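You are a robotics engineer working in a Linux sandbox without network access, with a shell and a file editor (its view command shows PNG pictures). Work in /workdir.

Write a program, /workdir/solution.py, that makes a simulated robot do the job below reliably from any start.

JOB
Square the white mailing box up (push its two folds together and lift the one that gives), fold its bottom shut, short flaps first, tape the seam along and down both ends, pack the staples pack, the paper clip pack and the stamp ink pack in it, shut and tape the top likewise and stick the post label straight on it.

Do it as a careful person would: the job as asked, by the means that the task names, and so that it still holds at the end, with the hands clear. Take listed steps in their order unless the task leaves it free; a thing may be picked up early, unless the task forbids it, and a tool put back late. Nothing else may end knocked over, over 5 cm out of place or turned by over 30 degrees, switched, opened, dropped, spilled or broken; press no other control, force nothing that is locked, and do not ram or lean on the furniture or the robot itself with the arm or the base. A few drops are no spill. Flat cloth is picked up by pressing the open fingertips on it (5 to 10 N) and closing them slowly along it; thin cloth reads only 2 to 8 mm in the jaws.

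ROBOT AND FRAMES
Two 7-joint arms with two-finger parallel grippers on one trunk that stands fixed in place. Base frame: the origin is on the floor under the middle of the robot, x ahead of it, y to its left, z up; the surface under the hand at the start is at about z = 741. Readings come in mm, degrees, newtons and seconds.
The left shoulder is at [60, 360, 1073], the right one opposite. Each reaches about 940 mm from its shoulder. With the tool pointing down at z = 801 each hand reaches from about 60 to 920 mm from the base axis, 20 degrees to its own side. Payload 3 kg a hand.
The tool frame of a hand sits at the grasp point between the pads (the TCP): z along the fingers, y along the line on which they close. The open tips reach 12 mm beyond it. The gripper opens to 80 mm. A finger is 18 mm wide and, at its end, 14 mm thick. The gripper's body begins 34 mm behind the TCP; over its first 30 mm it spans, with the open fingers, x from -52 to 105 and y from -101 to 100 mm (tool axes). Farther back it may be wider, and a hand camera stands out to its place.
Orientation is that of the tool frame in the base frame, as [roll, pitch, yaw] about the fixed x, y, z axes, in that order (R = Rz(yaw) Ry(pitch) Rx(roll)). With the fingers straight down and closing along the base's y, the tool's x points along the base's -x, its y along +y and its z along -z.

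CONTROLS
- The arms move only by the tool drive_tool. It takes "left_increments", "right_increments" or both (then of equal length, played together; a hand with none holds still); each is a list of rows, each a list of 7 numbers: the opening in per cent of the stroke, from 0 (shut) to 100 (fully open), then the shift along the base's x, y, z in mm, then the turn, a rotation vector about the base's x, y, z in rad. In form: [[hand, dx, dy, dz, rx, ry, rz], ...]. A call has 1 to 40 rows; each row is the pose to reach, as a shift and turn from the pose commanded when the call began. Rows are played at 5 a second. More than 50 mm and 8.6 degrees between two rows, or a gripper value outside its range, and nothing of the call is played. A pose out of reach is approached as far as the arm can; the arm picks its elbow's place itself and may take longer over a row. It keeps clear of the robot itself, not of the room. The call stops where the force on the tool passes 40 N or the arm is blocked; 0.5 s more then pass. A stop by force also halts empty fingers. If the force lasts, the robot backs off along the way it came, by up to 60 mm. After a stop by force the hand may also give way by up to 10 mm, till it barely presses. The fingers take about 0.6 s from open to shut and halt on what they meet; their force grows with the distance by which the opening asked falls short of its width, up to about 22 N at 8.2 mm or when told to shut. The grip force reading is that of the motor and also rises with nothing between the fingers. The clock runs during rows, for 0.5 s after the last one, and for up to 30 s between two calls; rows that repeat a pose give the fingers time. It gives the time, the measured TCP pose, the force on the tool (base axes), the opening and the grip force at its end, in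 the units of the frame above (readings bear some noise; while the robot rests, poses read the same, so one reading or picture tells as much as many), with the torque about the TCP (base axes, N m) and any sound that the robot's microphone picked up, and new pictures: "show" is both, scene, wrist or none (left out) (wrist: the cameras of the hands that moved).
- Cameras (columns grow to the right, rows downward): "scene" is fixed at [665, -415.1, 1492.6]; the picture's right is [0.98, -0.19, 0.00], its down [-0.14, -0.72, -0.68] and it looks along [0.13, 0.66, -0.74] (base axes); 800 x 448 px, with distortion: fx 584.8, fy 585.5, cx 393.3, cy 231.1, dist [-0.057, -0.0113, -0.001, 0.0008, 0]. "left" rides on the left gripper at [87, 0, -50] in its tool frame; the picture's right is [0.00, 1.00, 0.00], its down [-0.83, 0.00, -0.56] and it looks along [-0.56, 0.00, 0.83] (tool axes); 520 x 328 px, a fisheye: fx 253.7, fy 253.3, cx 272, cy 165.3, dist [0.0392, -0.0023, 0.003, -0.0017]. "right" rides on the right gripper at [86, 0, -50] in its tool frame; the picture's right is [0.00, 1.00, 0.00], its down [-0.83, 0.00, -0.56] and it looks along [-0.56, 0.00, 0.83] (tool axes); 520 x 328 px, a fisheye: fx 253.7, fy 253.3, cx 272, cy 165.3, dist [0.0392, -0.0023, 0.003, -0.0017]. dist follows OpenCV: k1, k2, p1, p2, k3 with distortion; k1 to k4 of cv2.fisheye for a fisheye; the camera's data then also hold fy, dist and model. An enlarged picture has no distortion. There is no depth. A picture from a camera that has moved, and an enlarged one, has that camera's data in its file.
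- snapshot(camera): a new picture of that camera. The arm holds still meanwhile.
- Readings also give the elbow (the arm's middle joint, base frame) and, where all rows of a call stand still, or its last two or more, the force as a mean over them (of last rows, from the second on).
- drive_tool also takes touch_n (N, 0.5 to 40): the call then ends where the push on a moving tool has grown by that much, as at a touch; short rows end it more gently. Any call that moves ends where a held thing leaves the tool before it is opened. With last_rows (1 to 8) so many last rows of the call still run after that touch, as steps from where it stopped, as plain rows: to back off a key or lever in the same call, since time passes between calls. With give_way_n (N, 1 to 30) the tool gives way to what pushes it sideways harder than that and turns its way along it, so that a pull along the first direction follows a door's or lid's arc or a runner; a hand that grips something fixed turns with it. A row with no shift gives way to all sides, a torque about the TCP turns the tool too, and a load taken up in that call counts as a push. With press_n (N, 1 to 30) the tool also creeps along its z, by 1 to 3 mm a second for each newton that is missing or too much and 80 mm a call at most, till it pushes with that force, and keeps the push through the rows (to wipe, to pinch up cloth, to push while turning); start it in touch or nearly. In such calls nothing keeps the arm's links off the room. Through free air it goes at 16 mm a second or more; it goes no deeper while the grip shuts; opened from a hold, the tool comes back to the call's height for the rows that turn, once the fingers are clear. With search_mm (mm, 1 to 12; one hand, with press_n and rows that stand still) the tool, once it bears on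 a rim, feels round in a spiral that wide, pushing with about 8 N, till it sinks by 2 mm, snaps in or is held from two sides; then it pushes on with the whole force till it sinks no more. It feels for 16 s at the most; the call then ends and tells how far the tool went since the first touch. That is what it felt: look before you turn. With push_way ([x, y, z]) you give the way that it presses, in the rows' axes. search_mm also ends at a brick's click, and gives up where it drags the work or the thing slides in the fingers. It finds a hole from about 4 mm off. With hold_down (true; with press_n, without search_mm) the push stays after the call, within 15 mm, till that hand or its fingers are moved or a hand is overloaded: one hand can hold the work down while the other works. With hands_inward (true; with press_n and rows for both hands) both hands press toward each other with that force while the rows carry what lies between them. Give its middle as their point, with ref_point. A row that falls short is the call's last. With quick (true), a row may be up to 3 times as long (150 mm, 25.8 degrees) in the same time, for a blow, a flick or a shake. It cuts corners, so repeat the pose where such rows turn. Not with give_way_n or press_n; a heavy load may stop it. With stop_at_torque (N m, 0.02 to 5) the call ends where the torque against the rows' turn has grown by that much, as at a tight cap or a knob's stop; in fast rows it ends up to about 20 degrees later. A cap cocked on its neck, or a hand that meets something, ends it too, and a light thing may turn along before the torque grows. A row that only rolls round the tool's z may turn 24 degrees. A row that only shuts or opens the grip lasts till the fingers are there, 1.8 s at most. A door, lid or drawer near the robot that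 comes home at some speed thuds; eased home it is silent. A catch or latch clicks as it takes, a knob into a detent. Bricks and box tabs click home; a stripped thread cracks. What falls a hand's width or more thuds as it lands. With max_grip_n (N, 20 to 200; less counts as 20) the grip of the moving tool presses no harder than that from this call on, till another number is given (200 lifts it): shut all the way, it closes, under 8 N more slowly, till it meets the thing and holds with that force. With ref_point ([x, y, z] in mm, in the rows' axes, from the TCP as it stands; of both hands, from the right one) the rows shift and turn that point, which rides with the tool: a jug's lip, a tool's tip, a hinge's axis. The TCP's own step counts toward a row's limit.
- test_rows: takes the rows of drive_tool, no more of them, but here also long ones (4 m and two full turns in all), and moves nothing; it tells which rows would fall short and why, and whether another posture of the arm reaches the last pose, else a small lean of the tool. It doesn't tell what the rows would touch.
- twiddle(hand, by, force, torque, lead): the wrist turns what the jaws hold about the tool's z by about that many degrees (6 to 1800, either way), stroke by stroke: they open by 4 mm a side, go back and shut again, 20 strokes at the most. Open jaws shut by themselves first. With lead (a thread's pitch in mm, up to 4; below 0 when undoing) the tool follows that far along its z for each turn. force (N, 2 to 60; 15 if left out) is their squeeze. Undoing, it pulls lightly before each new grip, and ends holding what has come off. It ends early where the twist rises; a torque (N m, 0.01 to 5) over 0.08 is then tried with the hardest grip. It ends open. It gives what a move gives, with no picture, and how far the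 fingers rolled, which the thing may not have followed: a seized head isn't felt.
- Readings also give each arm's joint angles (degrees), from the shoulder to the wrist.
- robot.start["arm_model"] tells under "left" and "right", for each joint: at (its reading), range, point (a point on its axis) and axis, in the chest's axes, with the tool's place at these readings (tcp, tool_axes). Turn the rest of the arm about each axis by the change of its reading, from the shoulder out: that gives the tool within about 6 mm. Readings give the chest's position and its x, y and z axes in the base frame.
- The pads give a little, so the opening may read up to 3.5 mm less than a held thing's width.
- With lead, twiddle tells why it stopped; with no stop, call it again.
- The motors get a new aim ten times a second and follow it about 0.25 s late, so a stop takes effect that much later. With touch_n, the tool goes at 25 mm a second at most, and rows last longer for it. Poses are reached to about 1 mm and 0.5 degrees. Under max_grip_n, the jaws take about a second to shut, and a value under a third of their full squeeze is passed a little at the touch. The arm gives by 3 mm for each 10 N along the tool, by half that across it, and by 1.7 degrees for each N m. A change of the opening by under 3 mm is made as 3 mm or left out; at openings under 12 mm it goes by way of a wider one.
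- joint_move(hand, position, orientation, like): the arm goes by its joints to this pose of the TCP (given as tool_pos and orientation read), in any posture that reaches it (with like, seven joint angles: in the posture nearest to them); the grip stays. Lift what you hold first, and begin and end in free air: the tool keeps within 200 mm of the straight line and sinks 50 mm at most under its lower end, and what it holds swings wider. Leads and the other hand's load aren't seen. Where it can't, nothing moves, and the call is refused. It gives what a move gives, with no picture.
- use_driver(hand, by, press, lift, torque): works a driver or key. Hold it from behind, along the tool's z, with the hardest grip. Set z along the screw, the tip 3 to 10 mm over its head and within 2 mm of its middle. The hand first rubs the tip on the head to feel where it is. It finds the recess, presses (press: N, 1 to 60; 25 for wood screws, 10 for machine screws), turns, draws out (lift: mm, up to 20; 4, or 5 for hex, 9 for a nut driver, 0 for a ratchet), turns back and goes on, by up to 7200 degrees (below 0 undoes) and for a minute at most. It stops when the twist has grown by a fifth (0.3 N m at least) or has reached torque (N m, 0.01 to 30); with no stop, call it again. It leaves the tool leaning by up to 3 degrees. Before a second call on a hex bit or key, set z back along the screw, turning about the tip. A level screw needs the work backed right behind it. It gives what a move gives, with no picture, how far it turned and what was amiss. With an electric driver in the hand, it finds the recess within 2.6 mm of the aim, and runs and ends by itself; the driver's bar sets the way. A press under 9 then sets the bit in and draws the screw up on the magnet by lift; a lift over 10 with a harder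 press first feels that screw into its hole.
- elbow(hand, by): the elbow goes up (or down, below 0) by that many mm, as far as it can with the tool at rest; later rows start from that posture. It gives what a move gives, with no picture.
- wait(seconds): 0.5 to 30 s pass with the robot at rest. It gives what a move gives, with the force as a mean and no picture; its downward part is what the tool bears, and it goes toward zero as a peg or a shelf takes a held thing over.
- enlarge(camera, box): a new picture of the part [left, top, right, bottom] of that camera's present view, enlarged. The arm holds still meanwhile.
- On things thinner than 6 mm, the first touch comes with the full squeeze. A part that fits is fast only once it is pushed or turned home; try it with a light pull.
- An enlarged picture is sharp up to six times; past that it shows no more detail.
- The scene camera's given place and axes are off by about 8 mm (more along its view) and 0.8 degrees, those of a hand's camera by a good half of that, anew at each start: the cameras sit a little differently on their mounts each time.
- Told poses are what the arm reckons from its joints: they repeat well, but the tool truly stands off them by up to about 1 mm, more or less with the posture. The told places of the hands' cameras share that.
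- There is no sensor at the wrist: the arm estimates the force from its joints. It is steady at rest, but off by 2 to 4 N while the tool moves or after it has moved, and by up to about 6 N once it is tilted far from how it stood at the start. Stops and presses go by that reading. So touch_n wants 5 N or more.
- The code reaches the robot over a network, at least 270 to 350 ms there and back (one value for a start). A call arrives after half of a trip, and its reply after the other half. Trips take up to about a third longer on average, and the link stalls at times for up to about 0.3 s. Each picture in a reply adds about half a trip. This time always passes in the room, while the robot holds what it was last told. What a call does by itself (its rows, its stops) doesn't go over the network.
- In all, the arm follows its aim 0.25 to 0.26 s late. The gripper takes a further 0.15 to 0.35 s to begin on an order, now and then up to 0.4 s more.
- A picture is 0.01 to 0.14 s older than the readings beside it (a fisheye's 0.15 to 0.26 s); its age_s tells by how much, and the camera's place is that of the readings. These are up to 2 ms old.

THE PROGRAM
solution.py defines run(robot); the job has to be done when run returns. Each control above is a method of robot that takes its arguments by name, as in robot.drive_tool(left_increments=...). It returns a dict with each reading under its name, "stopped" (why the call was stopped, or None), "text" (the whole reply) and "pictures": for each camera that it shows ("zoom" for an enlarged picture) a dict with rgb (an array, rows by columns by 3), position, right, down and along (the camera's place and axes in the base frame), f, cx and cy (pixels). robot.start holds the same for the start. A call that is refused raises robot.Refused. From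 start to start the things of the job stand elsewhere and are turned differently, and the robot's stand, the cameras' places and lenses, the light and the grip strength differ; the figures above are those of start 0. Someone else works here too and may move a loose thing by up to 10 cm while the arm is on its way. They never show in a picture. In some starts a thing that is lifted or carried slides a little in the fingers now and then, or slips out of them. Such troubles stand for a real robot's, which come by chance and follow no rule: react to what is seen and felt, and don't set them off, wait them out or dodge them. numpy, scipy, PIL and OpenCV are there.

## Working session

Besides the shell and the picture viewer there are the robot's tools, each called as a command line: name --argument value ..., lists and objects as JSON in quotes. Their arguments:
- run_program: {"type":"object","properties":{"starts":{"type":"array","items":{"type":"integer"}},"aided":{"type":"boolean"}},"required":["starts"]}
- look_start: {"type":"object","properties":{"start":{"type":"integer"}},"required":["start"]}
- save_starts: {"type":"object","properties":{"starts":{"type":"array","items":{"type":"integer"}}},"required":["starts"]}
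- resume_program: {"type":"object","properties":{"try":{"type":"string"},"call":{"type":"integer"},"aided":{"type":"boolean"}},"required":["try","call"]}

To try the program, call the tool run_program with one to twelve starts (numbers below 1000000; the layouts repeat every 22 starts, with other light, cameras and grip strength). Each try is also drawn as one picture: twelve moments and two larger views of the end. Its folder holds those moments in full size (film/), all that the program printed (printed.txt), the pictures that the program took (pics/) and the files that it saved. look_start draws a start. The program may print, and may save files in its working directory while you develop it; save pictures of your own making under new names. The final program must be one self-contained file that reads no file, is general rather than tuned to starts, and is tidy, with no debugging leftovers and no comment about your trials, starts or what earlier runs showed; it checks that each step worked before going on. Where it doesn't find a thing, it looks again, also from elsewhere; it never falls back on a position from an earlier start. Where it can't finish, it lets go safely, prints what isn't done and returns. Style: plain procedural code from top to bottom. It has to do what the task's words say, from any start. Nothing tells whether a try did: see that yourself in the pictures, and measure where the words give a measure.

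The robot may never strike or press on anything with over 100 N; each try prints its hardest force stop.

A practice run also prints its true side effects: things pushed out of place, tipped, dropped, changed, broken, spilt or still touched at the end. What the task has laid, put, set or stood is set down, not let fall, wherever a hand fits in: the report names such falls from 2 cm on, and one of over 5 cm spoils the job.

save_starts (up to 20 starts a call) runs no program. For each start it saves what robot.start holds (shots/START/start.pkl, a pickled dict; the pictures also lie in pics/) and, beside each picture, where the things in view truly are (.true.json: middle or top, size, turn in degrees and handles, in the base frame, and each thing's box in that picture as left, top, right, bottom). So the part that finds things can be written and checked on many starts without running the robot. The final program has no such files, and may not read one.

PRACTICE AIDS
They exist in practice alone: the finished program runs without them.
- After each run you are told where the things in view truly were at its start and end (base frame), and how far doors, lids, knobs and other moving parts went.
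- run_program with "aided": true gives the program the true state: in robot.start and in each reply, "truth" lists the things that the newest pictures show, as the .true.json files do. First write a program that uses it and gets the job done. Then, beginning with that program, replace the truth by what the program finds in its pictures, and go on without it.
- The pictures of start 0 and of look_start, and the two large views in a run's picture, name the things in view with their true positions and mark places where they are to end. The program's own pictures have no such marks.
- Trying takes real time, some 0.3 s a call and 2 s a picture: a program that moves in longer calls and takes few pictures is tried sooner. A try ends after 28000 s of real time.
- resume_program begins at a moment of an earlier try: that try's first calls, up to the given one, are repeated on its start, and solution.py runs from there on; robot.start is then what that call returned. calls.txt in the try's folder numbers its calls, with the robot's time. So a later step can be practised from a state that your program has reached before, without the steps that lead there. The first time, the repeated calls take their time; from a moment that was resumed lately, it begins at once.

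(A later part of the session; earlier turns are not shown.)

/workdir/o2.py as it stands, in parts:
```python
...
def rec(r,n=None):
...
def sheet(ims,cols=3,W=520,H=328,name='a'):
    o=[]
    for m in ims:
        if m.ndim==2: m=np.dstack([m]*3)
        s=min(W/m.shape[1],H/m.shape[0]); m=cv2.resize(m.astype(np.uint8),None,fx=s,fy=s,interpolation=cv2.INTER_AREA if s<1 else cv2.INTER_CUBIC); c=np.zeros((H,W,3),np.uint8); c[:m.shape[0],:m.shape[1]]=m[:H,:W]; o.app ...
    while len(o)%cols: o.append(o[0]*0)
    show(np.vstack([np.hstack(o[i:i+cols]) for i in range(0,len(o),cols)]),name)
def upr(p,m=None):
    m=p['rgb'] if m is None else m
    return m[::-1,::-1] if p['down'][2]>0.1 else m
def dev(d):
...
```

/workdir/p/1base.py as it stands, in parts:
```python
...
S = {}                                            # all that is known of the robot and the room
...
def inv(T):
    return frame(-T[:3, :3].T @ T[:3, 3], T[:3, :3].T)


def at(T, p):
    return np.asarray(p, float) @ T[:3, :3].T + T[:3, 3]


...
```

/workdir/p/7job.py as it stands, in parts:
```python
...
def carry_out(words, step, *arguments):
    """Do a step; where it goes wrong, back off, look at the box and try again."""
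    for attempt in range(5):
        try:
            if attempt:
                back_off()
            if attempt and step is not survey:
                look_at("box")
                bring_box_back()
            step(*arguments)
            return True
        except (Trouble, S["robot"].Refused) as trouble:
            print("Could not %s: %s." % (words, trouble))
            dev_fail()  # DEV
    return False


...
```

```bash
cd /workdir && cat p/1base.py p/2kin.py
```

```text
"""Square up a mailing box, tape its bottom, pack it, tape its top and label it.

From top to bottom: poses and moves, the arms' postures and routes, the hands' ways for each step, the things' shapes,
finding things in pictures, and the steps of the job. Lengths are in mm, angles in degrees, poses 4 x 4 matrices.
"""
from contextlib import suppress
from itertools import product

import numpy as np
import cv2
from scipy.spatial.transform import Rotation
from scipy.spatial.distance import cdist

HANDS = ("left", "right")
SIDE = {"left": 1, "right": -1}
X, Y, Z = np.eye(3)
TABLE_HEIGHT = 741                                # about; it is felt before the work begins
TIP = (9, 0, 12)                                  # the fingertips' edge on the camera's side
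HALF_L, HALF_W, HALF_H, FLAP = 110, 75.5, 50.5, 75    # the box: inside length and width, long flaps' hinges, flaps
LABEL_SIDE = 42                                   # from the seam to the label's middle
STANDING, UPRIGHT = 176.5, 102.5                  # the height of the rim: the box on its open flaps, on its shut bottom
PACKS = {"staples pack": (75, 45, 35), "paper clip pack": (48, 65, 30), "stamp ink pack": (70, 36, 36)}
STOWAGE = {                                       # in the box: the gripped end's place and foot, from it to the jaws, the hand's lean
    "staples pack": (16, 3, -9.5, 20), "paper clip pack": (21.5, 3, 11, 26), "stamp ink pack": (25, 38, -17, 20)}
COLOURS = {                                       # against white card, in logs: brightness, red to green, green to blue
    "card": ((-1.1, 1), (-.06, .05), (-.08, .08)), "paper": ((-.45, 1), (-.07, .05), (-.1, .08)),
    "dark": ((-4, -.65), (-.15, .05), (-.22, .05)), "wood": ((-1, .3), (0, .25), (.09, .32)),
    "board": ((-1.3, .2), (.095, .25), (.1, .35)), "tape": ((-2, .3), (.18, .5), (.2, 1.1)),
    "red": ((-3, .3), (.4, 3), (-.3, .28)), "yellow": ((-2, .3), (-.05, .26), (.45, 3)), "blue": ((-3, .3), (-3, -.1), (-3, -.2))}
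ENOUGH = 0.42                                     # the share of its edges by which a thing is known
S = {}                                            # all that is known of the robot and the room


class Trouble(Exception):
    """A step that cannot be done."""


def check(good, complaint):
    if not good:
        raise Trouble(complaint)


def sin(deg):
    return np.sin(np.radians(deg))


def cos(deg):
    return np.cos(np.radians(deg))


def heading(v):
    return np.degrees(np.arctan2(v[1], v[0]))


def unit(v):
    v = np.asarray(v, float)
    return v / np.linalg.norm(v)


def rot(axis, deg):
    return Rotation.from_rotvec(unit(axis) * np.radians(deg)).as_matrix()


def rotvec(R):
    return Rotation.from_matrix(R).as_rotvec()


def frame(p=(0, 0, 0), R=np.eye(3)):
    T = np.eye(4)
    T[:3, :3], T[:3, 3] = R, p
    return T


def inv(T):
    return frame(-T[:3, :3].T @ T[:3, 3], T[:3, :3].T)


def at(T, p):
    return np.asarray(p, float) @ T[:3, :3].T + T[:3, 3]


def at_each(frames, points):
    return np.asarray(points, float) @ frames[:, :3, :3].transpose(0, 2, 1) + frames[:, None, :3, 3]


def tool(p, z, x):
    """A tool pose: fingers along z, the camera's side as near to x as can be."""
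    z = unit(z)
    y = unit(np.cross(z, x))
    return frame(p, np.column_stack([np.cross(y, z), y, z]))


def shifted(T, d):
    return frame(T[:3, 3] + d, T[:3, :3])


def turned(T, axis, deg, about):
    R = rot(axis, deg)
    return frame(about + R @ (T[:3, 3] - about), R @ T[:3, :3])


def level(F):
    return frame(F[:3, 3], rot(Z, heading(F[:3, 0])))


def facing(F, turn=0):
    """The frame turned by that much about the vertical, and by half a turn more if x would point at the robot."""
    F = F @ frame(R=rot(Z, turn))
    return F @ frame(R=rot(Z, 180 * (F[:2, 0] @ F[:2, 3] < 0)))


def measured(hand):
    r = S["last"]
    return frame(r[hand + "_tool_pos"], Rotation.from_euler("xyz", r[hand + "_orientation"], degrees=True).as_matrix())


def width(hand):
    return S["last"][hand + "_gripper_width"]


def holds(hand, name):
    return S["held"].get(hand, [None])[0] == name


def note(reply):
    """Take note of the robot's readings, and feel whether the jaws still hold their loads."""
    S["last"].update(reply)
    if reply["stopped"]:
        S["aim"] = {hand: measured(hand) for hand in HANDS}
    for hand, (name, hold) in list(S["held"].items()):
        if name != "label" and (width(hand) < max(S["grip"][hand] + 0.8, 15) or "left the tool" in reply["text"]):
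            leave(hand)
            raise Trouble("the %s has slipped out of the jaws" % name)
    return reply


def begin(robot):
    S.update(robot=robot, last=dict(robot.start), model=robot.start.get("arm_model"), chest=robot.start["chest position"])
    S.update(at={}, solids={}, held={}, homes={}, size=dict(PACKS))
    S["aim"] = {h: measured(h) for h in HANDS}
    S["grip"] = {h: width(h) for h in HANDS}


def between(A, B, t):
    w = rotvec(B[:3, :3] @ A[:3, :3].T)
    return frame(A[:3, 3] + t * (B[:3, 3] - A[:3, 3]), Rotation.from_rotvec(t * w).as_matrix() @ A[:3, :3])


def gap(A, B):
    return np.linalg.norm(A[:3, 3] - B[:3, 3]), np.degrees(np.linalg.norm(rotvec(B[:3, :3] @ A[:3, :3].T)))


def close(A, B, mm, degrees):
    return np.all(np.less(gap(A, B), (mm, degrees)))


def pieces(ways, step, turn):
    """Cut ways that are played together into rows of at most that step and turn."""
    legs = max(len(w) for w in ways)
    ways = [w + w[-1:] * (legs - len(w)) for w in ways]
    rows = [[] for w in ways]
    for i in range(legs - 1):
        n = max(1, int(np.ceil(np.max([np.divide(gap(w[i], w[i + 1]), (step, turn)) for w in ways]) - 1e-6)))
        for w, row in zip(ways, rows):
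            row += [between(w[i], w[i + 1], (k + 1) / n) for k in range(n)]
    return rows


def move(ways, step=30.0, turn=6.0, **options):
    """Drive one or both hands through their lists of poses; gives the sounds heard meanwhile."""
    poses = dict(zip(ways, pieces([[S["aim"][hand]] + list(w) for hand, w in ways.items()], step, turn)))
    heard = ""
    for first in range(0, max(map(len, poses.values())), 40):
        rows = {}
        for hand in ways:
            A, part = S["aim"][hand], poses[hand][first:first + 40]
            rows[hand + "_increments"] = [np.r_[np.clip(S["grip"][hand] / 0.8, 0, 100), T[:3, 3] - A[:3, 3],
                                                rotvec(T[:3, :3] @ A[:3, :3].T)].tolist() for T in part]
        reply = S["robot"].drive_tool(**rows, **options)
        S["aim"].update({hand: poses[hand][first:first + 40][-1] for hand in ways})
        heard += str(note(reply).get("heard", ""))
        if "out of reach" in reply["text"] or "would meet" in reply["text"]:
            S["aim"].update({hand: measured(hand) for hand in ways})
            raise Trouble("a hand fell short of its way")
        if reply["stopped"]:
            check("touch_n" in options, reply["stopped"])
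            break
    return heard


def go(hand, *poses, **options):
    return move({hand: poses}, **options)


def part(ways, first, last=None):
    return {hand: way[first:last] or way[-1:] for hand, way in ways.items()}


def placed(F, ways):
    return {hand: [F @ T for T in way] for hand, way in ways.items()}


def grip(hand, mm):
    if abs(S["grip"][hand] - mm) > 1:
        S["grip"][hand] = mm
        go(hand, S["aim"][hand])
    return width(hand)


def wait(seconds):
    note(S["robot"].wait(seconds=seconds))


def touch_down(hand, depth):
    """Lower the hand till it touches; gives its pose there."""
    go(hand, shifted(S["aim"][hand], -depth * Z), step=2, touch_n=6)
    check(S["last"]["stopped"], "the %s hand felt nothing under it" % hand)
    return measured(hand)


def chain(hand, Q):
    """Tool poses, joint points and joint axes for rows of joint angles (degrees)."""
    m = S["model"][hand]
    Q = np.radians(np.atleast_2d(Q) - m["at"])
    R, t = np.tile(np.eye(3), (len(Q), 1, 1)), np.tile(np.array(S["chest"], float), (len(Q), 1))
    points, axes = [], []
    for p, a, angle in zip(np.array(m["point"], float), map(unit, m["axis"]), Q.T[:, :, None, None]):
        points.append(R @ p + t)
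        axes.append(R @ a)
        K = np.cross(np.eye(3), a)
        R = R @ (np.eye(3) + np.sin(angle) * K + (1 - np.cos(angle)) * (K @ K))
        t = points[-1] - R @ p
    T = np.tile(np.eye(4), (len(Q), 1, 1))
    T[:, :3, :3], T[:, :3, 3] = R, t
    return T @ tool(m["tcp"], m["tool_axes"][2], m["tool_axes"][0]), np.stack(points, 1), np.stack(axes, 1)


def solve(hand, goal, Q, rounds=4):
    """Joint angles for a tool pose, by least steps from each row of Q, and by how much they miss it."""
    low, high = np.array(S["model"][hand]["range"]).T
    Q = np.atleast_2d(Q).astype(float)
    for i in range(rounds + 1):
        T, points, axes = chain(hand, Q)
        miss = np.hstack([(goal[..., :3, 3] - T[:, :3, 3]) / 300, rotvec(goal[..., :3, :3] @ T[:, :3, :3].transpose(0, 2, 1))])
        size = np.linalg.norm(miss, axis=1)
        if i == rounds:
            return Q, size * 300
        Jt = np.concatenate([np.cross(axes, T[:, None, :3, 3] - points) / 300, axes], 2)
        step = Jt @ np.linalg.solve(Jt.transpose(0, 2, 1) @ Jt + 0.003 * np.eye(6), miss[..., None])
        Q = np.clip(Q + np.degrees(step[..., 0]) * np.minimum(1, 0.4 / (size + 1e-9))[:, None], low, high)


HAND_BALLS = np.array([(0, y, z, r) for y in (-80, -40, 0, 40, 80) for z, r in ((-56, 22), (-88, 27))]
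                      + [(-38, 0, -62, 19), (93, 0, -65, 22), (55, 0, -85, 15), (0, 0, -135, 48), (0, 0, -195, 50),
                         (0, 0, -250, 50)], float)
LOAD_BALLS = {"tape gun": [(0, 0, 0, 32), (-40, 15, 0, 38), (-106, 60, 0, 60), (-230, 33, 0, 20), (-280, 33, 0, 20)],
              "label": [(0, 0, 55, 45)], **{name: [(0, 0, 17, 42)] for name in PACKS}}


def hand_balls(opening):
    return np.vstack([HAND_BALLS, [(0, s * (opening / 2 + y), z, r) for s in (-1, 1) for y, z, r in ((7, 2, 10), (12, -22, 14))]])


def balls(hand, Q):
    """The arm, its hand and the hand's load as balls: their middles for each row of Q, and their radii."""
    T, points, axes = chain(hand, Q)
    name, hold = S["held"].get(hand, (None, None))
    own = np.vstack([hand_balls(S["grip"][hand])] + [(*at(inv(hold), middle), r) for *middle, r in LOAD_BALLS.get(name, [])])
    elbow, wrist, along = points[:, 3], points[:, 5], axes[:, 4]
    along = along * np.sign(np.sum(along * (wrist - elbow), 1, keepdims=True))
    lobe = -SIDE[hand] * axes[:, 5]
    arm = [elbow + 52 * axes[:, 3], elbow - 52 * axes[:, 3], points[:, 2], (points[:, 1] + points[:, 2]) / 2]
    arm += [wrist - back * along + out * lobe for back, out in ((300, 0), (220, 0), (165, 55), (85, 85), (0, 80), (0, 0))]
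    middles = np.concatenate([np.stack(arm, 1), own[:, :3] @ T[:, :3, :3].transpose(0, 2, 1) + T[:, None, :3, 3]], 1)
    return middles, np.r_[60, 60, 60, 60, 60, 60, 52, 46, 58, 58, own[:, 3]]


def block(T, low, high):
    """A cuboid, as the frame at its middle and its half sizes."""
    return T @ frame(np.add(low, high) / 2), np.subtract(high, low) / 2


def distance(P, blocks):
    """From each point to the nearest of the blocks; below zero inside one."""
    least = np.full(np.shape(P)[:-1], 1e3)
    for T, half in blocks:
        d = np.abs(at(inv(T), P)) - half
        least = np.minimum(least, np.linalg.norm(np.maximum(d, 0), axis=-1) + np.minimum(d.max(-1), 0))
    return least


def solids(*without):
    return [b for name, blocks in S["solids"].items() if name not in without for b in blocks]


def clearance(hand, Q, blocks):
    """For each row of Q, the least distance to the blocks and to the other arm."""
    other = HANDS[hand == "left"]
    (P, r), (P2, r2) = balls(hand, Q), balls(other, joints(other))
    apart = (cdist(P.reshape(-1, 3), P2[0]) - r2).min(1).reshape(len(P), -1) - 10
    return (np.minimum(distance(P, blocks), apart) - r).min(1)


def hand_clearance(way, opening, places, blocks):
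    """For each place of a way, how near the hand comes to the blocks."""
    own = hand_balls(opening)
    P = np.array([at(T, own[:, :3]) for T in way])
    return (distance(np.array([at(F, P) for F in places]), blocks) - own[:, 3]).min((1, 2))


def joints(hand):
    return np.array(S["last"][hand + "_joint angles"], float)


def postures(hand, way, places, blocks, count, local=(), soft=()):
    """For each place of a way, joint angles to begin with and the room that the arm keeps along it.

    Local blocks go with the place; soft ones are shunned where that can be done."""
    low, high = np.array(S["model"][hand]["range"]).T
    share = np.random.default_rng(0).uniform([.3, .55, .25, .4, .15, .25, .1], [.7, .85, .75, .75, .85, .7, .9], (count - 1, 7))
    Q = np.tile(np.vstack([joints(hand), low + (high - low) * share]), (len(places), 1))
    F = np.repeat(places, count, axis=0)
    first = Q = solve(hand, F @ way[0], Q, 30)[0]
    room = np.full(len(Q), 1e3)
    for T in pieces([way[:1] + way], 60, 12)[0]:
        Q, miss = solve(hand, F @ T, Q, 3)
        P, r = balls(hand, Q)
        P = P[:, :10]
        apart = np.minimum(distance(P, blocks), distance((P - F[:, None, :3, 3]) @ F[:, :3, :3], local)) - r[:10]
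        room = np.minimum.reduce([room, np.minimum(Q - low, high - Q).min(1), Q[:, 3] - 27, np.where(miss > 1, -miss, 1e3),
                                  apart.min(1) / 2.5, 5 + (distance(P, soft) - r[:10]).min(1) / 4])
    return first.reshape(-1, count, 7), room.reshape(-1, count)


def posture(hand, way, keep_off=()):
    """The joint angles at the first pose from which the arm follows the way with most room, and that room."""
    (first,), (room,) = postures(hand, way, [np.eye(4)], [*solids("wings"), *keep_off], 80, soft=S["solids"].get("wings", ()))
    worth = np.minimum(room, 15 + 0.3 * (np.minimum(room, 35) - 15)) + np.clip(clearance(hand, first, []), -10, 20) / 3
    shoulder, elbow, wrist = chain(hand, first)[1].transpose(1, 0, 2)[1:6:2]
    across = np.cross(Z, wrist - shoulder) * SIDE[hand]
    elbow_out = np.sum((elbow - shoulder) * across, 1) / np.linalg.norm(across, axis=1)
    best = np.argmax(worth + np.minimum(elbow_out, 0) / 20 - 0.02 * np.linalg.norm(first - joints(hand), axis=1))
    return first[best], room[best]


def reaches(hand, way):
    return posture(hand, way)[1] > -2


def route(hand, goal, seed=0):
    """Joint angles to pass on a clear way to the goal."""
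    low, high = np.array(S["model"][hand]["range"]).T
    here = joints(hand)
    rng = np.random.default_rng(seed)
    t = np.linspace(0, 1, 14)[:, None]
    ends = clearance(hand, [here, goal], solids()).min()

    def worth(vias):
        stops = np.concatenate([np.tile(here, (len(vias), 1, 1)), vias, np.tile(goal, (len(vias), 1, 1))], 1)
        Q = (stops[:, :-1, None] + t * np.diff(stops, axis=1)[:, :, None]).reshape(-1, 7)
        free = clearance(hand, Q, solids()).reshape(len(vias), -1)
        path = chain(hand, Q)[0][:, :3, 3].reshape(len(vias), -1, 3)
        length = np.linalg.norm(np.diff(stops, axis=1), axis=2).sum(1) + np.linalg.norm(np.diff(path, axis=1), axis=2).sum(1) / 2
        return -np.mean(np.maximum(50 - free, 0)**2, 1) - 30 * np.maximum(25 - free.min(1), 0) - 0.3 * length, free.min(1)

    def raised(q):
        T, out = chain(hand, q)[0][0], Y if hand == "left" else -Y
        steps = (0 * Z, 80 * Z, 180 * Z, 280 * Z, 150 * (Z - X), 100 * Z + 150 * out)
        return [solve(hand, shifted(T, d), q, 10)[0][0] for d in steps]

    vias = here + np.array([[1 / 3], [2 / 3]]) * (goal - here)
    if not seed and worth(vias[None])[1][0] > min(35, ends - 1):
        return [goal]
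    tries = np.clip([vias] + [[a, b] for b in raised(goal) for a in raised(here)], low + 5, high - 5)
    for spread in (16, 8, 0):
        score, free = worth(tries)
        best = np.argmax(score + seed * rng.normal(0, 30, len(score)))
        vias = tries[best]
        tries = np.clip(vias + rng.normal(0, spread, (40, 2, 7)) * np.linspace(0, 1, 40)[:, None, None], low + 5, high - 5)
    log("route", hand, "free %.0f ends %.0f" % (free[best], ends), loud=free[best] < 8)  # DEV
    check(free[best] >= min(10, ends - 2), "no clear way for the %s arm" % hand)
    return [*vias, goal]


def park(hand):
    """Bring a hand out of the way; the tape gun stays hanging, over its place."""
    if holds(hand, "tape gun"):
        return travel(hand, [S["at"]["tape gun"] @ raising_way()[-1] @ GUN_HOLD])
    table = S["at"]["table"]
    x, y, z = at(inv(table), rot(Z, heading(S["at"].get("box", frame(X))[:3, 3])) @ (470, 350 * SIDE[hand], 0))
    travel(hand, [tool(at(table, (x, min(y, -170), 320)), -Z, -X)])


def travel(hand, way, other_idle=False, keep_off=()):
    """Bring the hand through free air to the first pose of a way, in a posture that suits the rest of it."""
    goal, room = posture(hand, way, keep_off)
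    if other_idle and clearance(hand, goal, [])[0] < 15:
        park(HANDS[hand == "left"])
        goal, room = posture(hand, way, keep_off)
    log("travel", hand, goal, "room %.0f" % room, loud=room < 8)  # DEV
    check(room >= -3 and clearance(hand, goal, [])[0] >= -12, "the %s arm cannot reach its work" % hand)
    for seed in range(4):
        with suppress(S["robot"].Refused):
            for stop in route(hand, goal, seed):
                here = joints(hand)
                far = np.max(np.abs(stop - here) / ([50] * 6 + [75 if hand in S["held"] else 150]))
                for q in np.linspace(here, stop, int(far) + 2)[1:] if far > 0.06 else []:
                    T = chain(hand, q)[0][0]
                    angles = Rotation.from_matrix(T[:3, :3]).as_euler("xyz", degrees=True)
                    reply = S["robot"].joint_move(hand=hand, position=T[:3, 3].tolist(), orientation=angles.tolist(), like=q.tolist())
                    S["aim"][hand] = T
                    check(not note(reply)["stopped"], reply["stopped"])
            return go(hand, way[0])
        print("refused", q)  # DEV
    raise Trouble("no clear way for the %s arm" % hand)
```

```bash
cd /workdir && cat p/3ways.py; cat o2.py rp.py
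```

```text
def finger(hand, point, lean, spot, camera):
    """A hand that leans out to its own side, with a spot of its own at a point (ahead, outward, up)."""
    out = SIDE[hand] * Y
    T = tool(0 * Z, -out * sin(lean) - Z * cos(lean), camera[0] * X + camera[1] * (out * cos(lean) - Z * sin(lean)))
    return shifted(T, np.multiply(point, [1, SIDE[hand], 1]) - at(T, spot))


def sliding_ways(aside, goal):
    """Both hands' fingertips drag the flat box aside and on to the goal; the origin lies under the wall that stays on the table."""
    stages = [(np.eye(4), up) for up in (80, 25, 0)] + [(between(aside, goal, t), 0) for t in np.linspace(0, 1, 6)] + [(goal, 80)]
    return {hand: [F @ finger(hand, (-70, out, up), 18, TIP, (0, -1)) for F, up in stages] for hand, out in zip(HANDS, (85, 140))}


def opening_ways():
    """Push the folds together and raise the right one, with the fingertips level with its crease: lower down they lock it."""
    def near(push, lean=0, up=1):
        return finger("left", (0, HALF_L - push + 18 * cos(lean), up), lean, TIP, (0, 1))

    def far(angle, push, up=1.3):
        return finger("right", (0, HALF_L + 150 * cos(angle) - push, up + 150 * sin(angle) - angle / 40), 0, TIP, (0, -1))

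    stages = ((2, -10, 0), (2, 14.5, 0), (6, 14.5, 0), (12, 11, 0), (20, 7, 0), (30, 5, 0), (40, 4, 0), (50, 3, 6), (60, 2, 14),
              (72, 1, 24), (60, 1, 14), (50, 0, 6), (40, 0, 0), (30, -1, 0), (22, -4, 0), (20, -15, 0))
    return {"left": [near(-10, 0, 80)] + [near(push, lean) for angle, push, lean in stages] + [near(-15, 0, 120)],
            "right": [far(2, -10, 80)] + [far(angle, push) for angle, push, lean in stages] + [far(20, -25, 100)]}


def corner(angle, out, up, lean=20):
    """The right jaws, 40 mm open, astride the upper fold of the lying tube whose side wall stands at that angle."""
    point = (0, HALF_L + 150 * cos(angle) + out - 37.6, 150 * sin(angle) + 6 + up)
    return finger("right", point, lean, (0, 20, 12), (-1, 0))


def squaring_ways(start):
    """Raise the side wall from its angle to upright against the left hand, then lean it over to its stop."""
    def near(push, lean, up=1):
        return finger("left", (0, HALF_L - push + 18 * cos(lean), up), lean, TIP, (0, 1))

    lean = np.clip(0.8 * start - 34, 0, 27)
    stages = [(start, 15, -4, lean, -6), (start, 0, -3, lean, 1)] + [k for k in (
        (30, -3, 1, 0, 2), (40, -4, 2, 0, 2), (50, -4, 2, 6, 2), (60, -3, 1, 14, 2), (70, -2, -2, 22, 2), (78, -2, -5, 27, 2),
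        (84, -1, -7, 27, -6), (90, 0, -7.5, 27, -14)) if k[0] > start + 2]
    over = ((100, 1, -7.5, 18), (110, 2, -6.5, 10), (120, 3, -5, 3), (130, 3, -3, 0), (138, 3, -3, 0),
            (130, 3, -1, 0), (120, 3, 0, 0), (110, 3, 1, 0), (100, 3, 3, 0), (95, 3, 45, 0))
    return {"left": [near(-6, lean, 70)] + [near(k[4], k[3]) for k in stages] + [near(-50, 27, 50), near(-190, 15, 210)],
            "right": [corner(start, 15, 60)] + [corner(*k[:3]) for k in stages] + [corner(*k) for k in over]}


def rolling_ways(half, before, after, first, shift=np.eye(4), turn=90):
    """Clamp the box between both hands and tip it away by the turn; the clamp's height goes from before to after."""
    def clamp(hand, t, out, up):
        T = turned(finger(hand, (0, half + out, 0), 75, TIP, (0, -1)), Y, first + t * turn, 0 * Z)
        return between(np.eye(4), shift, t) @ shifted(T, (before * cos(t * turn) + after * sin(t * turn) + up) * Z)

    stages = [(0, 50, 30), (0, 20, 0), (0, -5, 0)] + [(t, -5, 6) for t in np.linspace(0, 1, 16)] + [(1, -5, 0), (1, 20, 0), (1, 50, 40)]
    return {hand: [clamp(hand, *k) for k in stages] for hand in HANDS}


def short_flap_ways(rim, angle):
    """Each hand's inner finger folds a short flap in and on, down into the box, to that angle."""
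    points = ((-45, 100), (-25, 48), (0, 42), (15, 28), (24, 10), (26, -5), (26, -18), (20, -28), (35 * sin(angle), 35 * cos(angle)),
              (24, -24), (28, -5), (26, 20), (5, 90))
    return {hand: [finger(hand, (0, HALF_L + 1.5 - d, rim - 3.5 + h), 15, (0, -40 * SIDE[hand], 12), (-1, 0)) for d, h in points]
            for hand in HANDS}


def long_flap_ways(rim, start):
    """Push both long flaps from outside, from their angle down to shut, and let them rise again."""
    def push(hand, angle, r, off):
        point = (0, HALF_W + 1.5 - r * sin(angle) + off * cos(angle), rim + r * cos(angle) + off * sin(angle))
        return finger(hand, point, max(62, 12 - angle), (-9 if angle > -20 else 9, 0, 12), (0, -1))

    start = min(start, 20)
    stages = [(start, 50, 14)] + [(a, 50 - max(a, 0) / 9, 1.5 - max(a, 0) / 30) for a in range(-60, 91, 15) if a > start]
    stages += [(70, 42, 1.5), (50, 45, 1.5), (20, 50, 10), (20, 70, 50)]
    return {hand: [shifted(push(hand, *stages[0]), 50 * SIDE[hand] * Y)] + [push(hand, *k) for k in stages] for hand in HANDS}


def spreading_ways(rim, angle):
    """Pull both long flaps outward from inside, to that angle, and let them rise again."""
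    def pull(hand, a, r, off):
        return finger(hand, (0, HALF_W + 1.5 + r * sin(a) - off * cos(a), rim + r * cos(a) + off * sin(a)), 20 - a / 22, TIP, (0, 1))

    out = [(a, 48, 0) for a in np.linspace(15, angle, 7)]
    return {hand: [pull(hand, *k) for k in [(0, 105, 20), (0, 48, 20)] + out + out[-2:0:-1] + [(10, 105, 0)]] for hand in HANDS}


def flap_holds(rim, side, angle):
    """For both turns of the hand: the jaws come over the free edge of the flap on that side and bring it upright."""
    half, hinge = (HALF_L, rim - 3.5) if side % 2 else (HALF_W, rim)
    wall, slope = frame(R=rot(Z, 90 * side + 180)), 0.85 * angle
    return [[wall @ finger("left", (0, half + 1.5 - r * sin(a), hinge + r * cos(a)), -a, 0 * Z, (camera, 0))
             for a, r in ((slope, 110), (slope, 60), (slope * 2 / 3, 60), (slope / 3, 60), (0, 60))] for camera in (-1, 1)]


def holding_way(top):
    """The left hand on the shut flaps: first astride the seam, then at the left edge."""
    points = ((-50, 0, 85), (-50, 0, 50), (-50, 0, -12), (-50, 0, 30), (-75, 130, 45))
    astride = [tool(np.add(p, (top + 13.4) * Z), rot(Y, -10) @ -Z, -X) for p in points]
    return astride + [finger("left", (0, y, top + h), 42, TIP, (0, 1)) for y, h in ((150, 50), (70, 20), (70, -8))]


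def raising_way():
    """The gun's poses from lying to hanging. Its head stays on the table at first, or its weight would turn it in the jaws."""
    stages = [(a, 0) for a in range(0, 61, 10)] + [(60, 20), (60, 100)]
    return [frame((175 * (cos(a) - 1), 0, 8 * sin(a) + 28 * (cos(a) - 1) + up), rot(Y, a)) for a, up in stages]


def swinging_way(F, camera, lean=0, roll=0, steepest=60):
    """The hand comes to the end of the lying gun's handle and goes up with it, while the gun turns between the pads."""
    ahead = unit(F[:3, 0] * (1, 1, 0))
    upright = tool(at(F, (-278, 33, 0)), -Z, camera * np.cross(F[:3, 1], Z))
    grasp = tool(upright[:3, 3], F[2, 1] * F[:3, 1] - Z, upright[:3, 0]) @ frame(R=rot(Y, lean) @ rot(X, roll))
    return [grasp @ frame(-90 * Z)] + [shifted(between(grasp, upright, a / steepest), (290 - 290 * cos(a) + 29 * sin(a)) * ahead
                                               + (290 * sin(a) + 29 * cos(a) - 29) * Z) for a in range(0, steepest + 1, 12)]


def gun_at(x, z, tilt):
    """The hanging gun with its roller in the seam's plane."""
    u = X * sin(tilt) - Z * cos(tilt)
    return frame((x, 0, z), np.column_stack([u, np.cross(-Y, u), -Y]))


def taping_way(top):
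    """The gun's poses: to the far end, up it and onto the seam, on and down the near end, into the cut, and away."""
    end = HALF_L + 3
    onto = [(end + 24, 90, 5), (end + 28, 15, 5), (end + 28, -42, 5), (end + 7, -42, 5)]
    first = [(end + 4.5, -33, 4), (end + 4.5, -14, 3), (end + 6, -6, 2), (end + 7, 5, 0), (end + 4.5, 11, 0), (end - 7, 12.5, 0),
             (end - 20, 7, 0), (45, 7, -4)]
    second = [(-40, 7, 6), (10 - end, 7.5, 8)]
    second += [(-end - r * cos(a), r * sin(a), t) for a, r, t in ((90, 8, 14), (67, 10, 30), (45, 13, 48), (22, 15, 64), (0, 16, 75))]
    second += [(-end - 15, -12, 75), (-end - 9, -15, 75), (-end - 8, -41, 75), (-end - 5, -41, 78), (-end - 7, -41, 60), (-end - 6, -41, 45)]
    cut = [(-end - 6, -41, t) for t in (39, 35, 31)]
    away = [(-end - 35, -41, 40), (-end - 35, 40, 20)]
    return [[gun_at(x, top + z, tilt) for x, z, tilt in leg] for leg in (onto, first, second, cut, away)]


def pack_hold(name, more=0):
    """The left hand on a pack, from the middle of its foot; it may lean more than it will in the box."""
    (end, z, inset, lean), (length, breadth, height) = STOWAGE[name], S["size"][name]
    return tool((inset - np.sign(inset) * length / 2, 0, height - 4), rot(Y, -lean - more) @ -Z, X)


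def stowing_way(name, more=0):
    """A pack's poses on its way down into the box, till its lowest edge stands."""
    (end, z, inset, lean), (length, breadth, height) = STOWAGE[name], S["size"][name]
    T = frame((end + np.sign(inset) * length / 2 - height / 2 * sin(more), 0, z + length / 2 * abs(sin(more))), rot(Y, more))
    return [shifted(T, up * Z) for up in (195 - z, 108 - z, 12, 0)]


def tipping_way(half, height, turn):
    """The shut fingers push a standing thing over its far edge, along x."""
    arc = [half * X + rot(Y, a) @ (-2 * half, 0, height) for a in (0, 15, 30, 42)]
    points = [arc[0] + (-12, 0, 70), arc[0] - 12 * X, *arc, arc[-1] + (-30, 0, 70)]
    return [tool(p + (-9 - 5 * abs(sin(turn)), 0, 12), -Z, rot(Z, turn) @ X) for p in points]


def label_pinch(x, z, slope, ahead=0):
    """The right jaws, one above the other, pointing along x and down; the point lies so far ahead of their tips."""
    T = tool(0 * Z, rot(Y, slope) @ X, -Y)
    return shifted(T, (x, 0, z) - at(T, (0, 0, 12 + ahead)))


def peeling_way():
    """The open jaws' lower finger goes under the label's free end and bends it up along its arc."""
    pinch = label_pinch(0, 0, 55, -14) @ frame(-40 * Y)
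    under = shifted(pinch, -12 * Z)
    return [under @ frame((0, -16, -85)), under @ frame(-28 * Z), under] + [shifted(pinch, 33 * (X - rot(Y, a) @ X)) for a in (0, 16, 32)]


def labelling_ways(top):
    """The right hand lays the label from its far end back, the left one pins that end down."""
    spot = frame((0, LABEL_SIDE, top))
    lay = [spot @ label_pinch(49 - 66 * cos(a), 66 * sin(a), 50, 16.5) for a in range(60, -1, -10)]
    pin = spot @ frame((33, 18, 0), rot(Z, -20)) @ finger("left", (0, 0, 0), 35, (9, -32, 12), (0, 1))
    return {"left": [shifted(pin, d) for d in ((0, 60, 45), 15 * Z, -7 * Z)], "right": [shifted(lay[0], 50 * Z)] + lay}


def smoothing_way(top):
    """The shut left fingers press the label on, from end to end."""
    points = [(33, 40)] + [(x, h) for x in (33, 0, -33) for h in (12, -4, 12)] + [(-33, 60)]
    return [finger("left", (x, LABEL_SIDE + 8, top + h), 20, TIP, (0, 1)) for x, h in points]
import os; os.environ['OMP_NUM_THREADS']='1'; os.environ['OPENBLAS_NUM_THREADS']='1'
import json,glob,pickle,sys,time
for f in sorted(glob.glob("/workdir/p/[0-9]*.py")): exec(compile(open(f).read().split("STEPS = [")[0],f,"exec"))
np.set_printoptions(precision=1, suppress=True, linewidth=200)
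_o=open('/workdir/off.py').read(); exec(_o[_o.index('def load'):_o.index("exec(open('/workdir/src/kin")])
_dv=open('/workdir/src/dev.py').read(); exec(_dv[_dv.index('ROOMS='):_dv.index('def solid')])
_d=start(9); S.update(model=_d['arm_model'],chest=_d['chest position'],solids={},held={},grip={'left':60,'right':60},last=dict(_d))
def devroom(i):
    Rm=S["room"]=np.array(ROOMS[i])
    S["solids"]={"table":[block(Rm,[530,-640,-40],[1300,555,0])],"wall":[block(Rm,[-900,540,-800],[1500,900,1500])]}
    return Rm
def rec(r,n=None):
    f=r if n is None else sorted(glob.glob('/workdir/runs/%03d_start%s/rec*.pkl'%tuple(map(int,r.split('_')))))[n-1 if n>0 else n]
    d=pickle.load(open(f,'rb')); S.update(d['S']); S['last']=d['last']
    if 'held' not in d['S']:
        S['held']={}
        if 'form' in S: S['form']['taped']=S['form']['upper'][0]>85
        for k in ('at','solids'):
            if 'label' in S[k]: S[k]['label feeder']=S[k].pop('label')
        if d['name']=='label': d['name']='label feeder'
    for p in d['pics']: p['rgb']=cv2.imdecode(p['rgb'],1)
    return d
def sheet(ims,cols=3,W=520,H=328,name='a'):
    o=[]
    for m in ims:
        if m.ndim==2: m=np.dstack([m]*3)
        s=min(W/m.shape[1],H/m.shape[0]); m=cv2.resize(m.astype(np.uint8),None,fx=s,fy=s,interpolation=cv2.INTER_AREA if s<1 else cv2.INTER_CUBIC); c=np.zeros((H,W,3),np.uint8); c[:m.shape[0],:m.shape[1]]=m[:H,:W]; o.append(c)
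    while len(o)%cols: o.append(o[0]*0)
    show(np.vstack([np.hstack(o[i:i+cols]) for i in range(0,len(o),cols)]),name)
def upr(p,m=None):
    m=p['rgb'] if m is None else m
    return m[::-1,::-1] if p['down'][2]>0.1 else m
def dev(d):
    S.setdefault('mount',{c:np.zeros(6) for c in ('left','right','scene')}); out=[]
    for p in d['pics']:
        for k in ('position','right','down','along'): p[k]=np.array(p[k],float)
        p.setdefault('model','plain'); q=develop(p,p['name'])
        if d['kind']=='calib' and p['name']!='scene' and 'arms' not in p:
            M=inv(frame((87,0,-50),np.column_stack([Y,(-.83,0,-.56),(-.56,0,.83)]))); b=hand_balls(80)[-4:]; q['arms']=np.c_[at(q['told']@M,b[:,:3]),b[:,3]+3]
        if 'arms' in p: q['arms']=p['arms']
        out.append(q)
    return out
def overlay(p,blocks,others=[],s=2,sp=4,crop=True,hidden=False):
    m=cv2.resize(p['rgb'],None,fx=s,fy=s,interpolation=cv2.INTER_CUBIC); P,Dn=marked(outline(blocks,sp),blocks); v=in_view(p,P,blocks+others)
    if v.any():
        uv,ac,ch=edge_profiles(p,P[v],Dn[v],3); off,cl=peaks(ch); g=(cl*np.exp(-(off/1.5)**2)).max(1); uv=((uv+.5)*s-.5).round().astype(int)
        for (x,y),k in zip(uv,g): m[y:y+1+(s>1),x:x+1+(s>1)]=(0,255,0) if k>.4 else (255,0,255)
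        if crop: lo=np.maximum(uv.min(0)-25,0); hi=uv.max(0)+25; m=m[lo[1]:hi[1],lo[0]:hi[0]]
    return upr(p,m).copy()
_dv=open('/workdir/p/dev.py').read(); exec(_dv[_dv.index('def true_pose'):_dv.index('def record')]); D={}
def fresh(): return D['T']
def tp(d,name=None):
    D.update(T=d.get('all') or d['T'],zt=d['zt']); return true_pose(name or d['name'])
def recs(runs,sel=lambda d:True):
    M=pickle.load(open('/workdir/mounts.pkl','rb'))
    for r in runs:
        for f in sorted(glob.glob('/workdir/runs/%03d_start%s/rec*.pkl'%(int(r.split('_')[0]),(r.split('_')+['*'])[1]))):
            d=pickle.load(open(f,'rb'))
            if not sel(d): continue
            d=rec(f); k=f.split('start')[1].split('/')[0]; d['id']="%d_%s %s"%(int(f.split('/')[-2][:3]),k,int(f[-7:-4]))
            if 'mount' not in d['S']: S['mount'],S['white']=M[k]
            yield d,dev(d)

def seen(*a,**k): pass
def held(*a,**k): D['held']=a
def log(*a,**k): print(*a)
# replay plan_slide from a run's state1
exec(open('/workdir/o2.py').read())
def log(*a,**k): print(*a)
def state(r,n):
    d='/workdir/runs/%03d_start%s/'%tuple(map(int,r.split('_')))
    s,Dd=pickle.load(open(d+'state%d.pkl'%n,'rb')); rec(r,Dd['n']); S.update(s); return Dd
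if __name__=="__main__":
    state(sys.argv[1],1)
    start=S["at"]["box"]; aside,goal=plan_slide(start)
    work = both(squaring_ways(27), 40) + both(opening_ways(), 50) + both(rolling_ways(113, 95, 125.5, -45), 60)
    for F in (goal, goal@frame(R=rot(Z,10)), goal@frame(-30*Y,rot(Z,10))):
      print([[round(postures(h, w[::2]+w[-1:], [F], solids("box","wings"), n)[1].max()) for n in (14,80,300)] for h,w,o in work], [round(hand_clearance(w,o,[F],solids("box","wings","table"))[0]) for h,w,o in work])
```

```bash
cd /workdir && ls runs/080_start63 | head -80; python3 - <<'E'
exec(open('o2.py').read())
d=rec('80_63',35); ps=dev(d)
sheet([upr(p) for p in ps],3)
print(at(inv(S['at']['table']),S['at']['tape gun'][:3,3]), at(inv(S['at']['table']),S['homes']['tape gun'][:3,3]) if 'homes' in S else None)
E
```

```text
calls.txt
film
film.png
log.txt
pics
printed.txt
rec001.pkl
rec002.pkl
rec003.pkl
rec004.pkl
rec005.pkl
rec006.pkl
rec007.pkl
rec008.pkl
rec009.pkl
rec010.pkl
rec011.pkl
rec012.pkl
rec013.pkl
rec014.pkl
rec015.pkl
rec016.pkl
rec017.pkl
rec018.pkl
rec019.pkl
rec020.pkl
rec021.pkl
rec022.pkl
rec023.pkl
rec024.pkl
rec025.pkl
rec026.pkl
rec027.pkl
rec028.pkl
rec029.pkl
rec030.pkl
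rec031.pkl
rec032.pkl
rec033.pkl
rec034.pkl
rec035.pkl
rec036.pkl
rec037.pkl
rec038.pkl
rec039.pkl
rec040.pkl
rec041.pkl
rec042.pkl
rec043.pkl
rec044.pkl
rec045.pkl
rec046.pkl
rec047.pkl
rec048.pkl
solution.py
state0.pkl
state1.pkl
state2.pkl
state3.pkl
state4.pkl
state5.pkl
state6.pkl
state7.pkl
state8.pkl
[ 315.9 -377.9   38.1] [   71.3 -1096.7    29. ]
```

View /workdir/v/a.png

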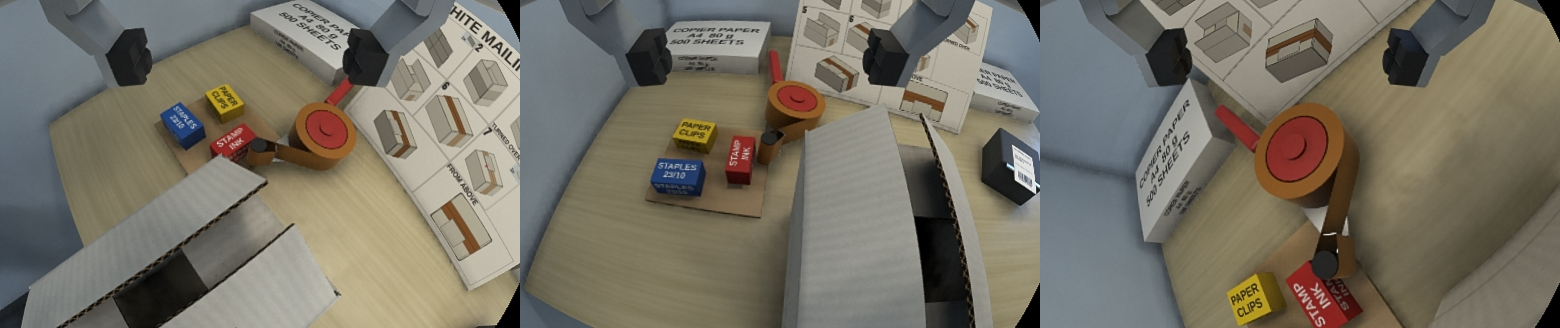

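View /workdir/runs/080_start63/film.png

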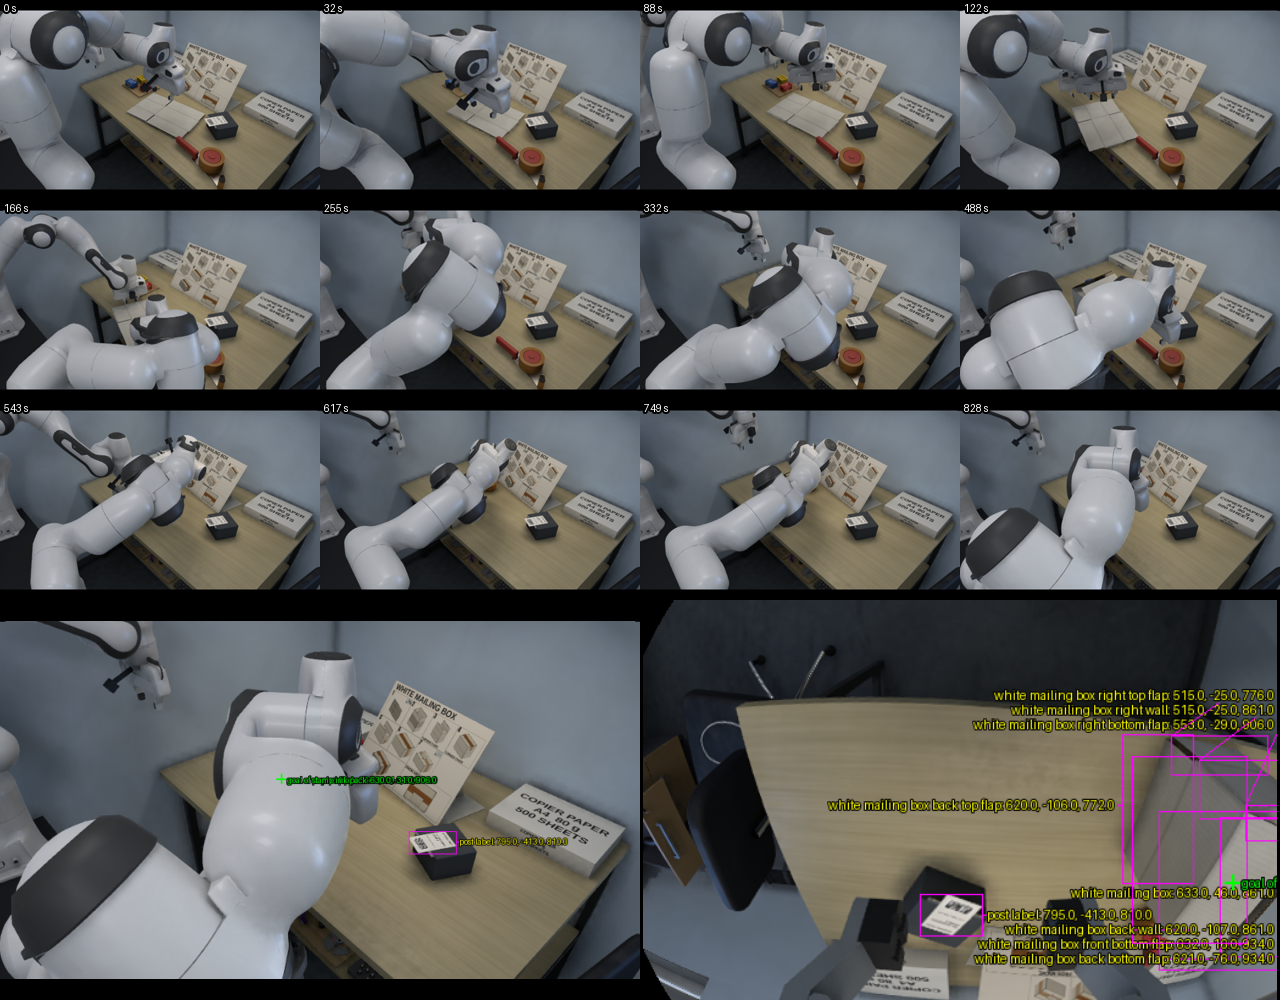

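```bash
cd /workdir && for d in runs/06[1-9]_* runs/07* runs/08*; do if grep -q "slipped out" $d/printed.txt 2>/dev/null; then echo "$d: $(grep 'slipped out' $d/printed.txt | sed 's/Could not //; s/has slipped out of the jaws.//' | tr '\n' ';')"; grep -h "at call.*left the tool" $d/log.txt 2>/dev/null | sed 's/F\[[^]]*\]//g' | cut -c1-150; fi; done; ls -d runs/06[1-9]_* runs/07* runs/08* | wc -l
```

```text
runs/063_start0: tape the bottom: the tape gun ;
312  at call 312 L [ 457.5  305.7 1125.6]  w80.0 R [ 730.9 -154.5  912. ]  w0.0 stopped in row 17 (right hand): the held thing left the tool; the comm
runs/063_start11: put the tape gun back: the tape gun ;tape the bottom: the tape gun ;
287  at call 287 L [689.1  51.7 981.1]  w79.9 R [ 599.5 -463.3  921. ]  w0.0 stopped in row 10 (right hand): the held thing left the tool; the command
429  at call 429 L [ 616.6   50.3 1122.5]  w79.9 R [ 596.4 -440.9 1063.5]  w0.0 heard: thud | stopped (right hand): the held thing left the tool; the 
runs/063_start6: tape the bottom: the tape gun ;
226  at call 226 L [ 591.8  110.1 1120.4]  w80.0 R [ 574.8 -411.2  814.9]  w0.0 stopped in row 6 (right hand): the held thing left the tool; the comma
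runs/065_start0: pack the paper clip pack: the paper clip pack ;
438  at call 438 L [673.9 454.7 967.4]  w59.5 R [ 558.4 -179.2 1061.9]  w80.0 heard: thud | stopped (left hand): the held thing left the tool; the com
runs/073_start22: tape the bottom: the tape gun ;
222  at call 222 L [ 475.3  310.7 1138.1]  w79.9 R [ 730.6 -159.3  825.7]  w0.0 stopped in row 5 (right hand): the held thing left the tool; the comma
runs/073_start25: pack the paper clip pack: the paper clip pack ;
429  at call 429 L [860.2 145.4 851.2]  w60.3 R [ 396.7 -431.5 1054.4]  w79.9 stopped in row 6 (left hand): the held thing left the tool; the commande
runs/074_start26: tape the bottom: the tape gun ;
218  at call 218 L [ 576.6  164.3 1132.5]  w80.0 R [ 646.2 -400.4  826.2]  w0.0 stopped in row 6 (right hand): the held thing left the tool; the comma
runs/074_start41: pack the staples pack: the staples pack ;pack the staples pack: the staples pack ;
423  at call 423 L [779.6 222.3 866. ]  w39.3 R [ 398.  -429.8 1060.7]  w80.0 stopped in row 6 (left hand): the held thing left the tool; the commande
458  at call 458 L [780.1 194.7 986.4]  w40.3 R [ 538.1 -240.4 1073.3]  w80.0 heard: thud | stopped (left hand): the held thing left the tool; the com
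runs/074_start43: tape the bottom: the tape gun ;tape the top: the tape gun ;
224  at call 224 L [ 565.6  165.  1121.1]  w79.9 R [ 658.6 -400.1  852.2]  w0.0 stopped in row 10 (right hand): the held thing left the tool; the comm
590  at call 590 L [ 598.6  112.6 1059.2]  w79.9 R [ 659.1 -398.4  832.4]  w0.0 stopped in row 8 (right hand): the held thing left the tool; the comma
runs/075_start27: pack the stamp ink pack: the stamp ink pack ;pack the stamp ink pack: the stamp ink pack ;
470  at call 470 L [812.5 238.1 872.3]  w30.7 R [ 601.  -139.3 1082. ]  w80.0 stopped in row 6 (left hand): the held thing left the tool; the commande
506  at call 506 L [796.9 237.7 874.6]  w30.7 R [ 595.6 -134.5 1081.6]  w80.0 stopped in row 6 (left hand): the held thing left the tool; the commande
runs/075_start45: put the tape gun back: the tape gun ;put the tape gun back: the tape gun ;
638  at call 638 L [669.4  24.  906.9]  w80.0 R [ 497.5 -494.7  846.6]  w0.0 stopped in row 20 (right hand): the held thing left the tool; the command
671  at call 671 L [ 570.6   31.4 1060.7]  w80.0 R [ 474.9 -452.6  821.9]  w0.0 stopped in row 6 (right hand): the held thing left the tool; the comma
runs/075_start50: tape the bottom: the tape gun ;
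222  at call 222 L [ 562.1  137.7 1120.7]  w80.1 R [ 610.5 -374.4 1038.5]  w0.0 heard: thud | stopped (right hand): the held thing left the tool; the 
runs/080_start63: tape the bottom: the tape gun ;
256  at call 256 L [576.5 -29.7 929.7]  w60.0 R [ 783.7  -36.2 1049.7]  w0.0 heard: thud | stopped in row 11 (right hand): the held thing left the too
89
```

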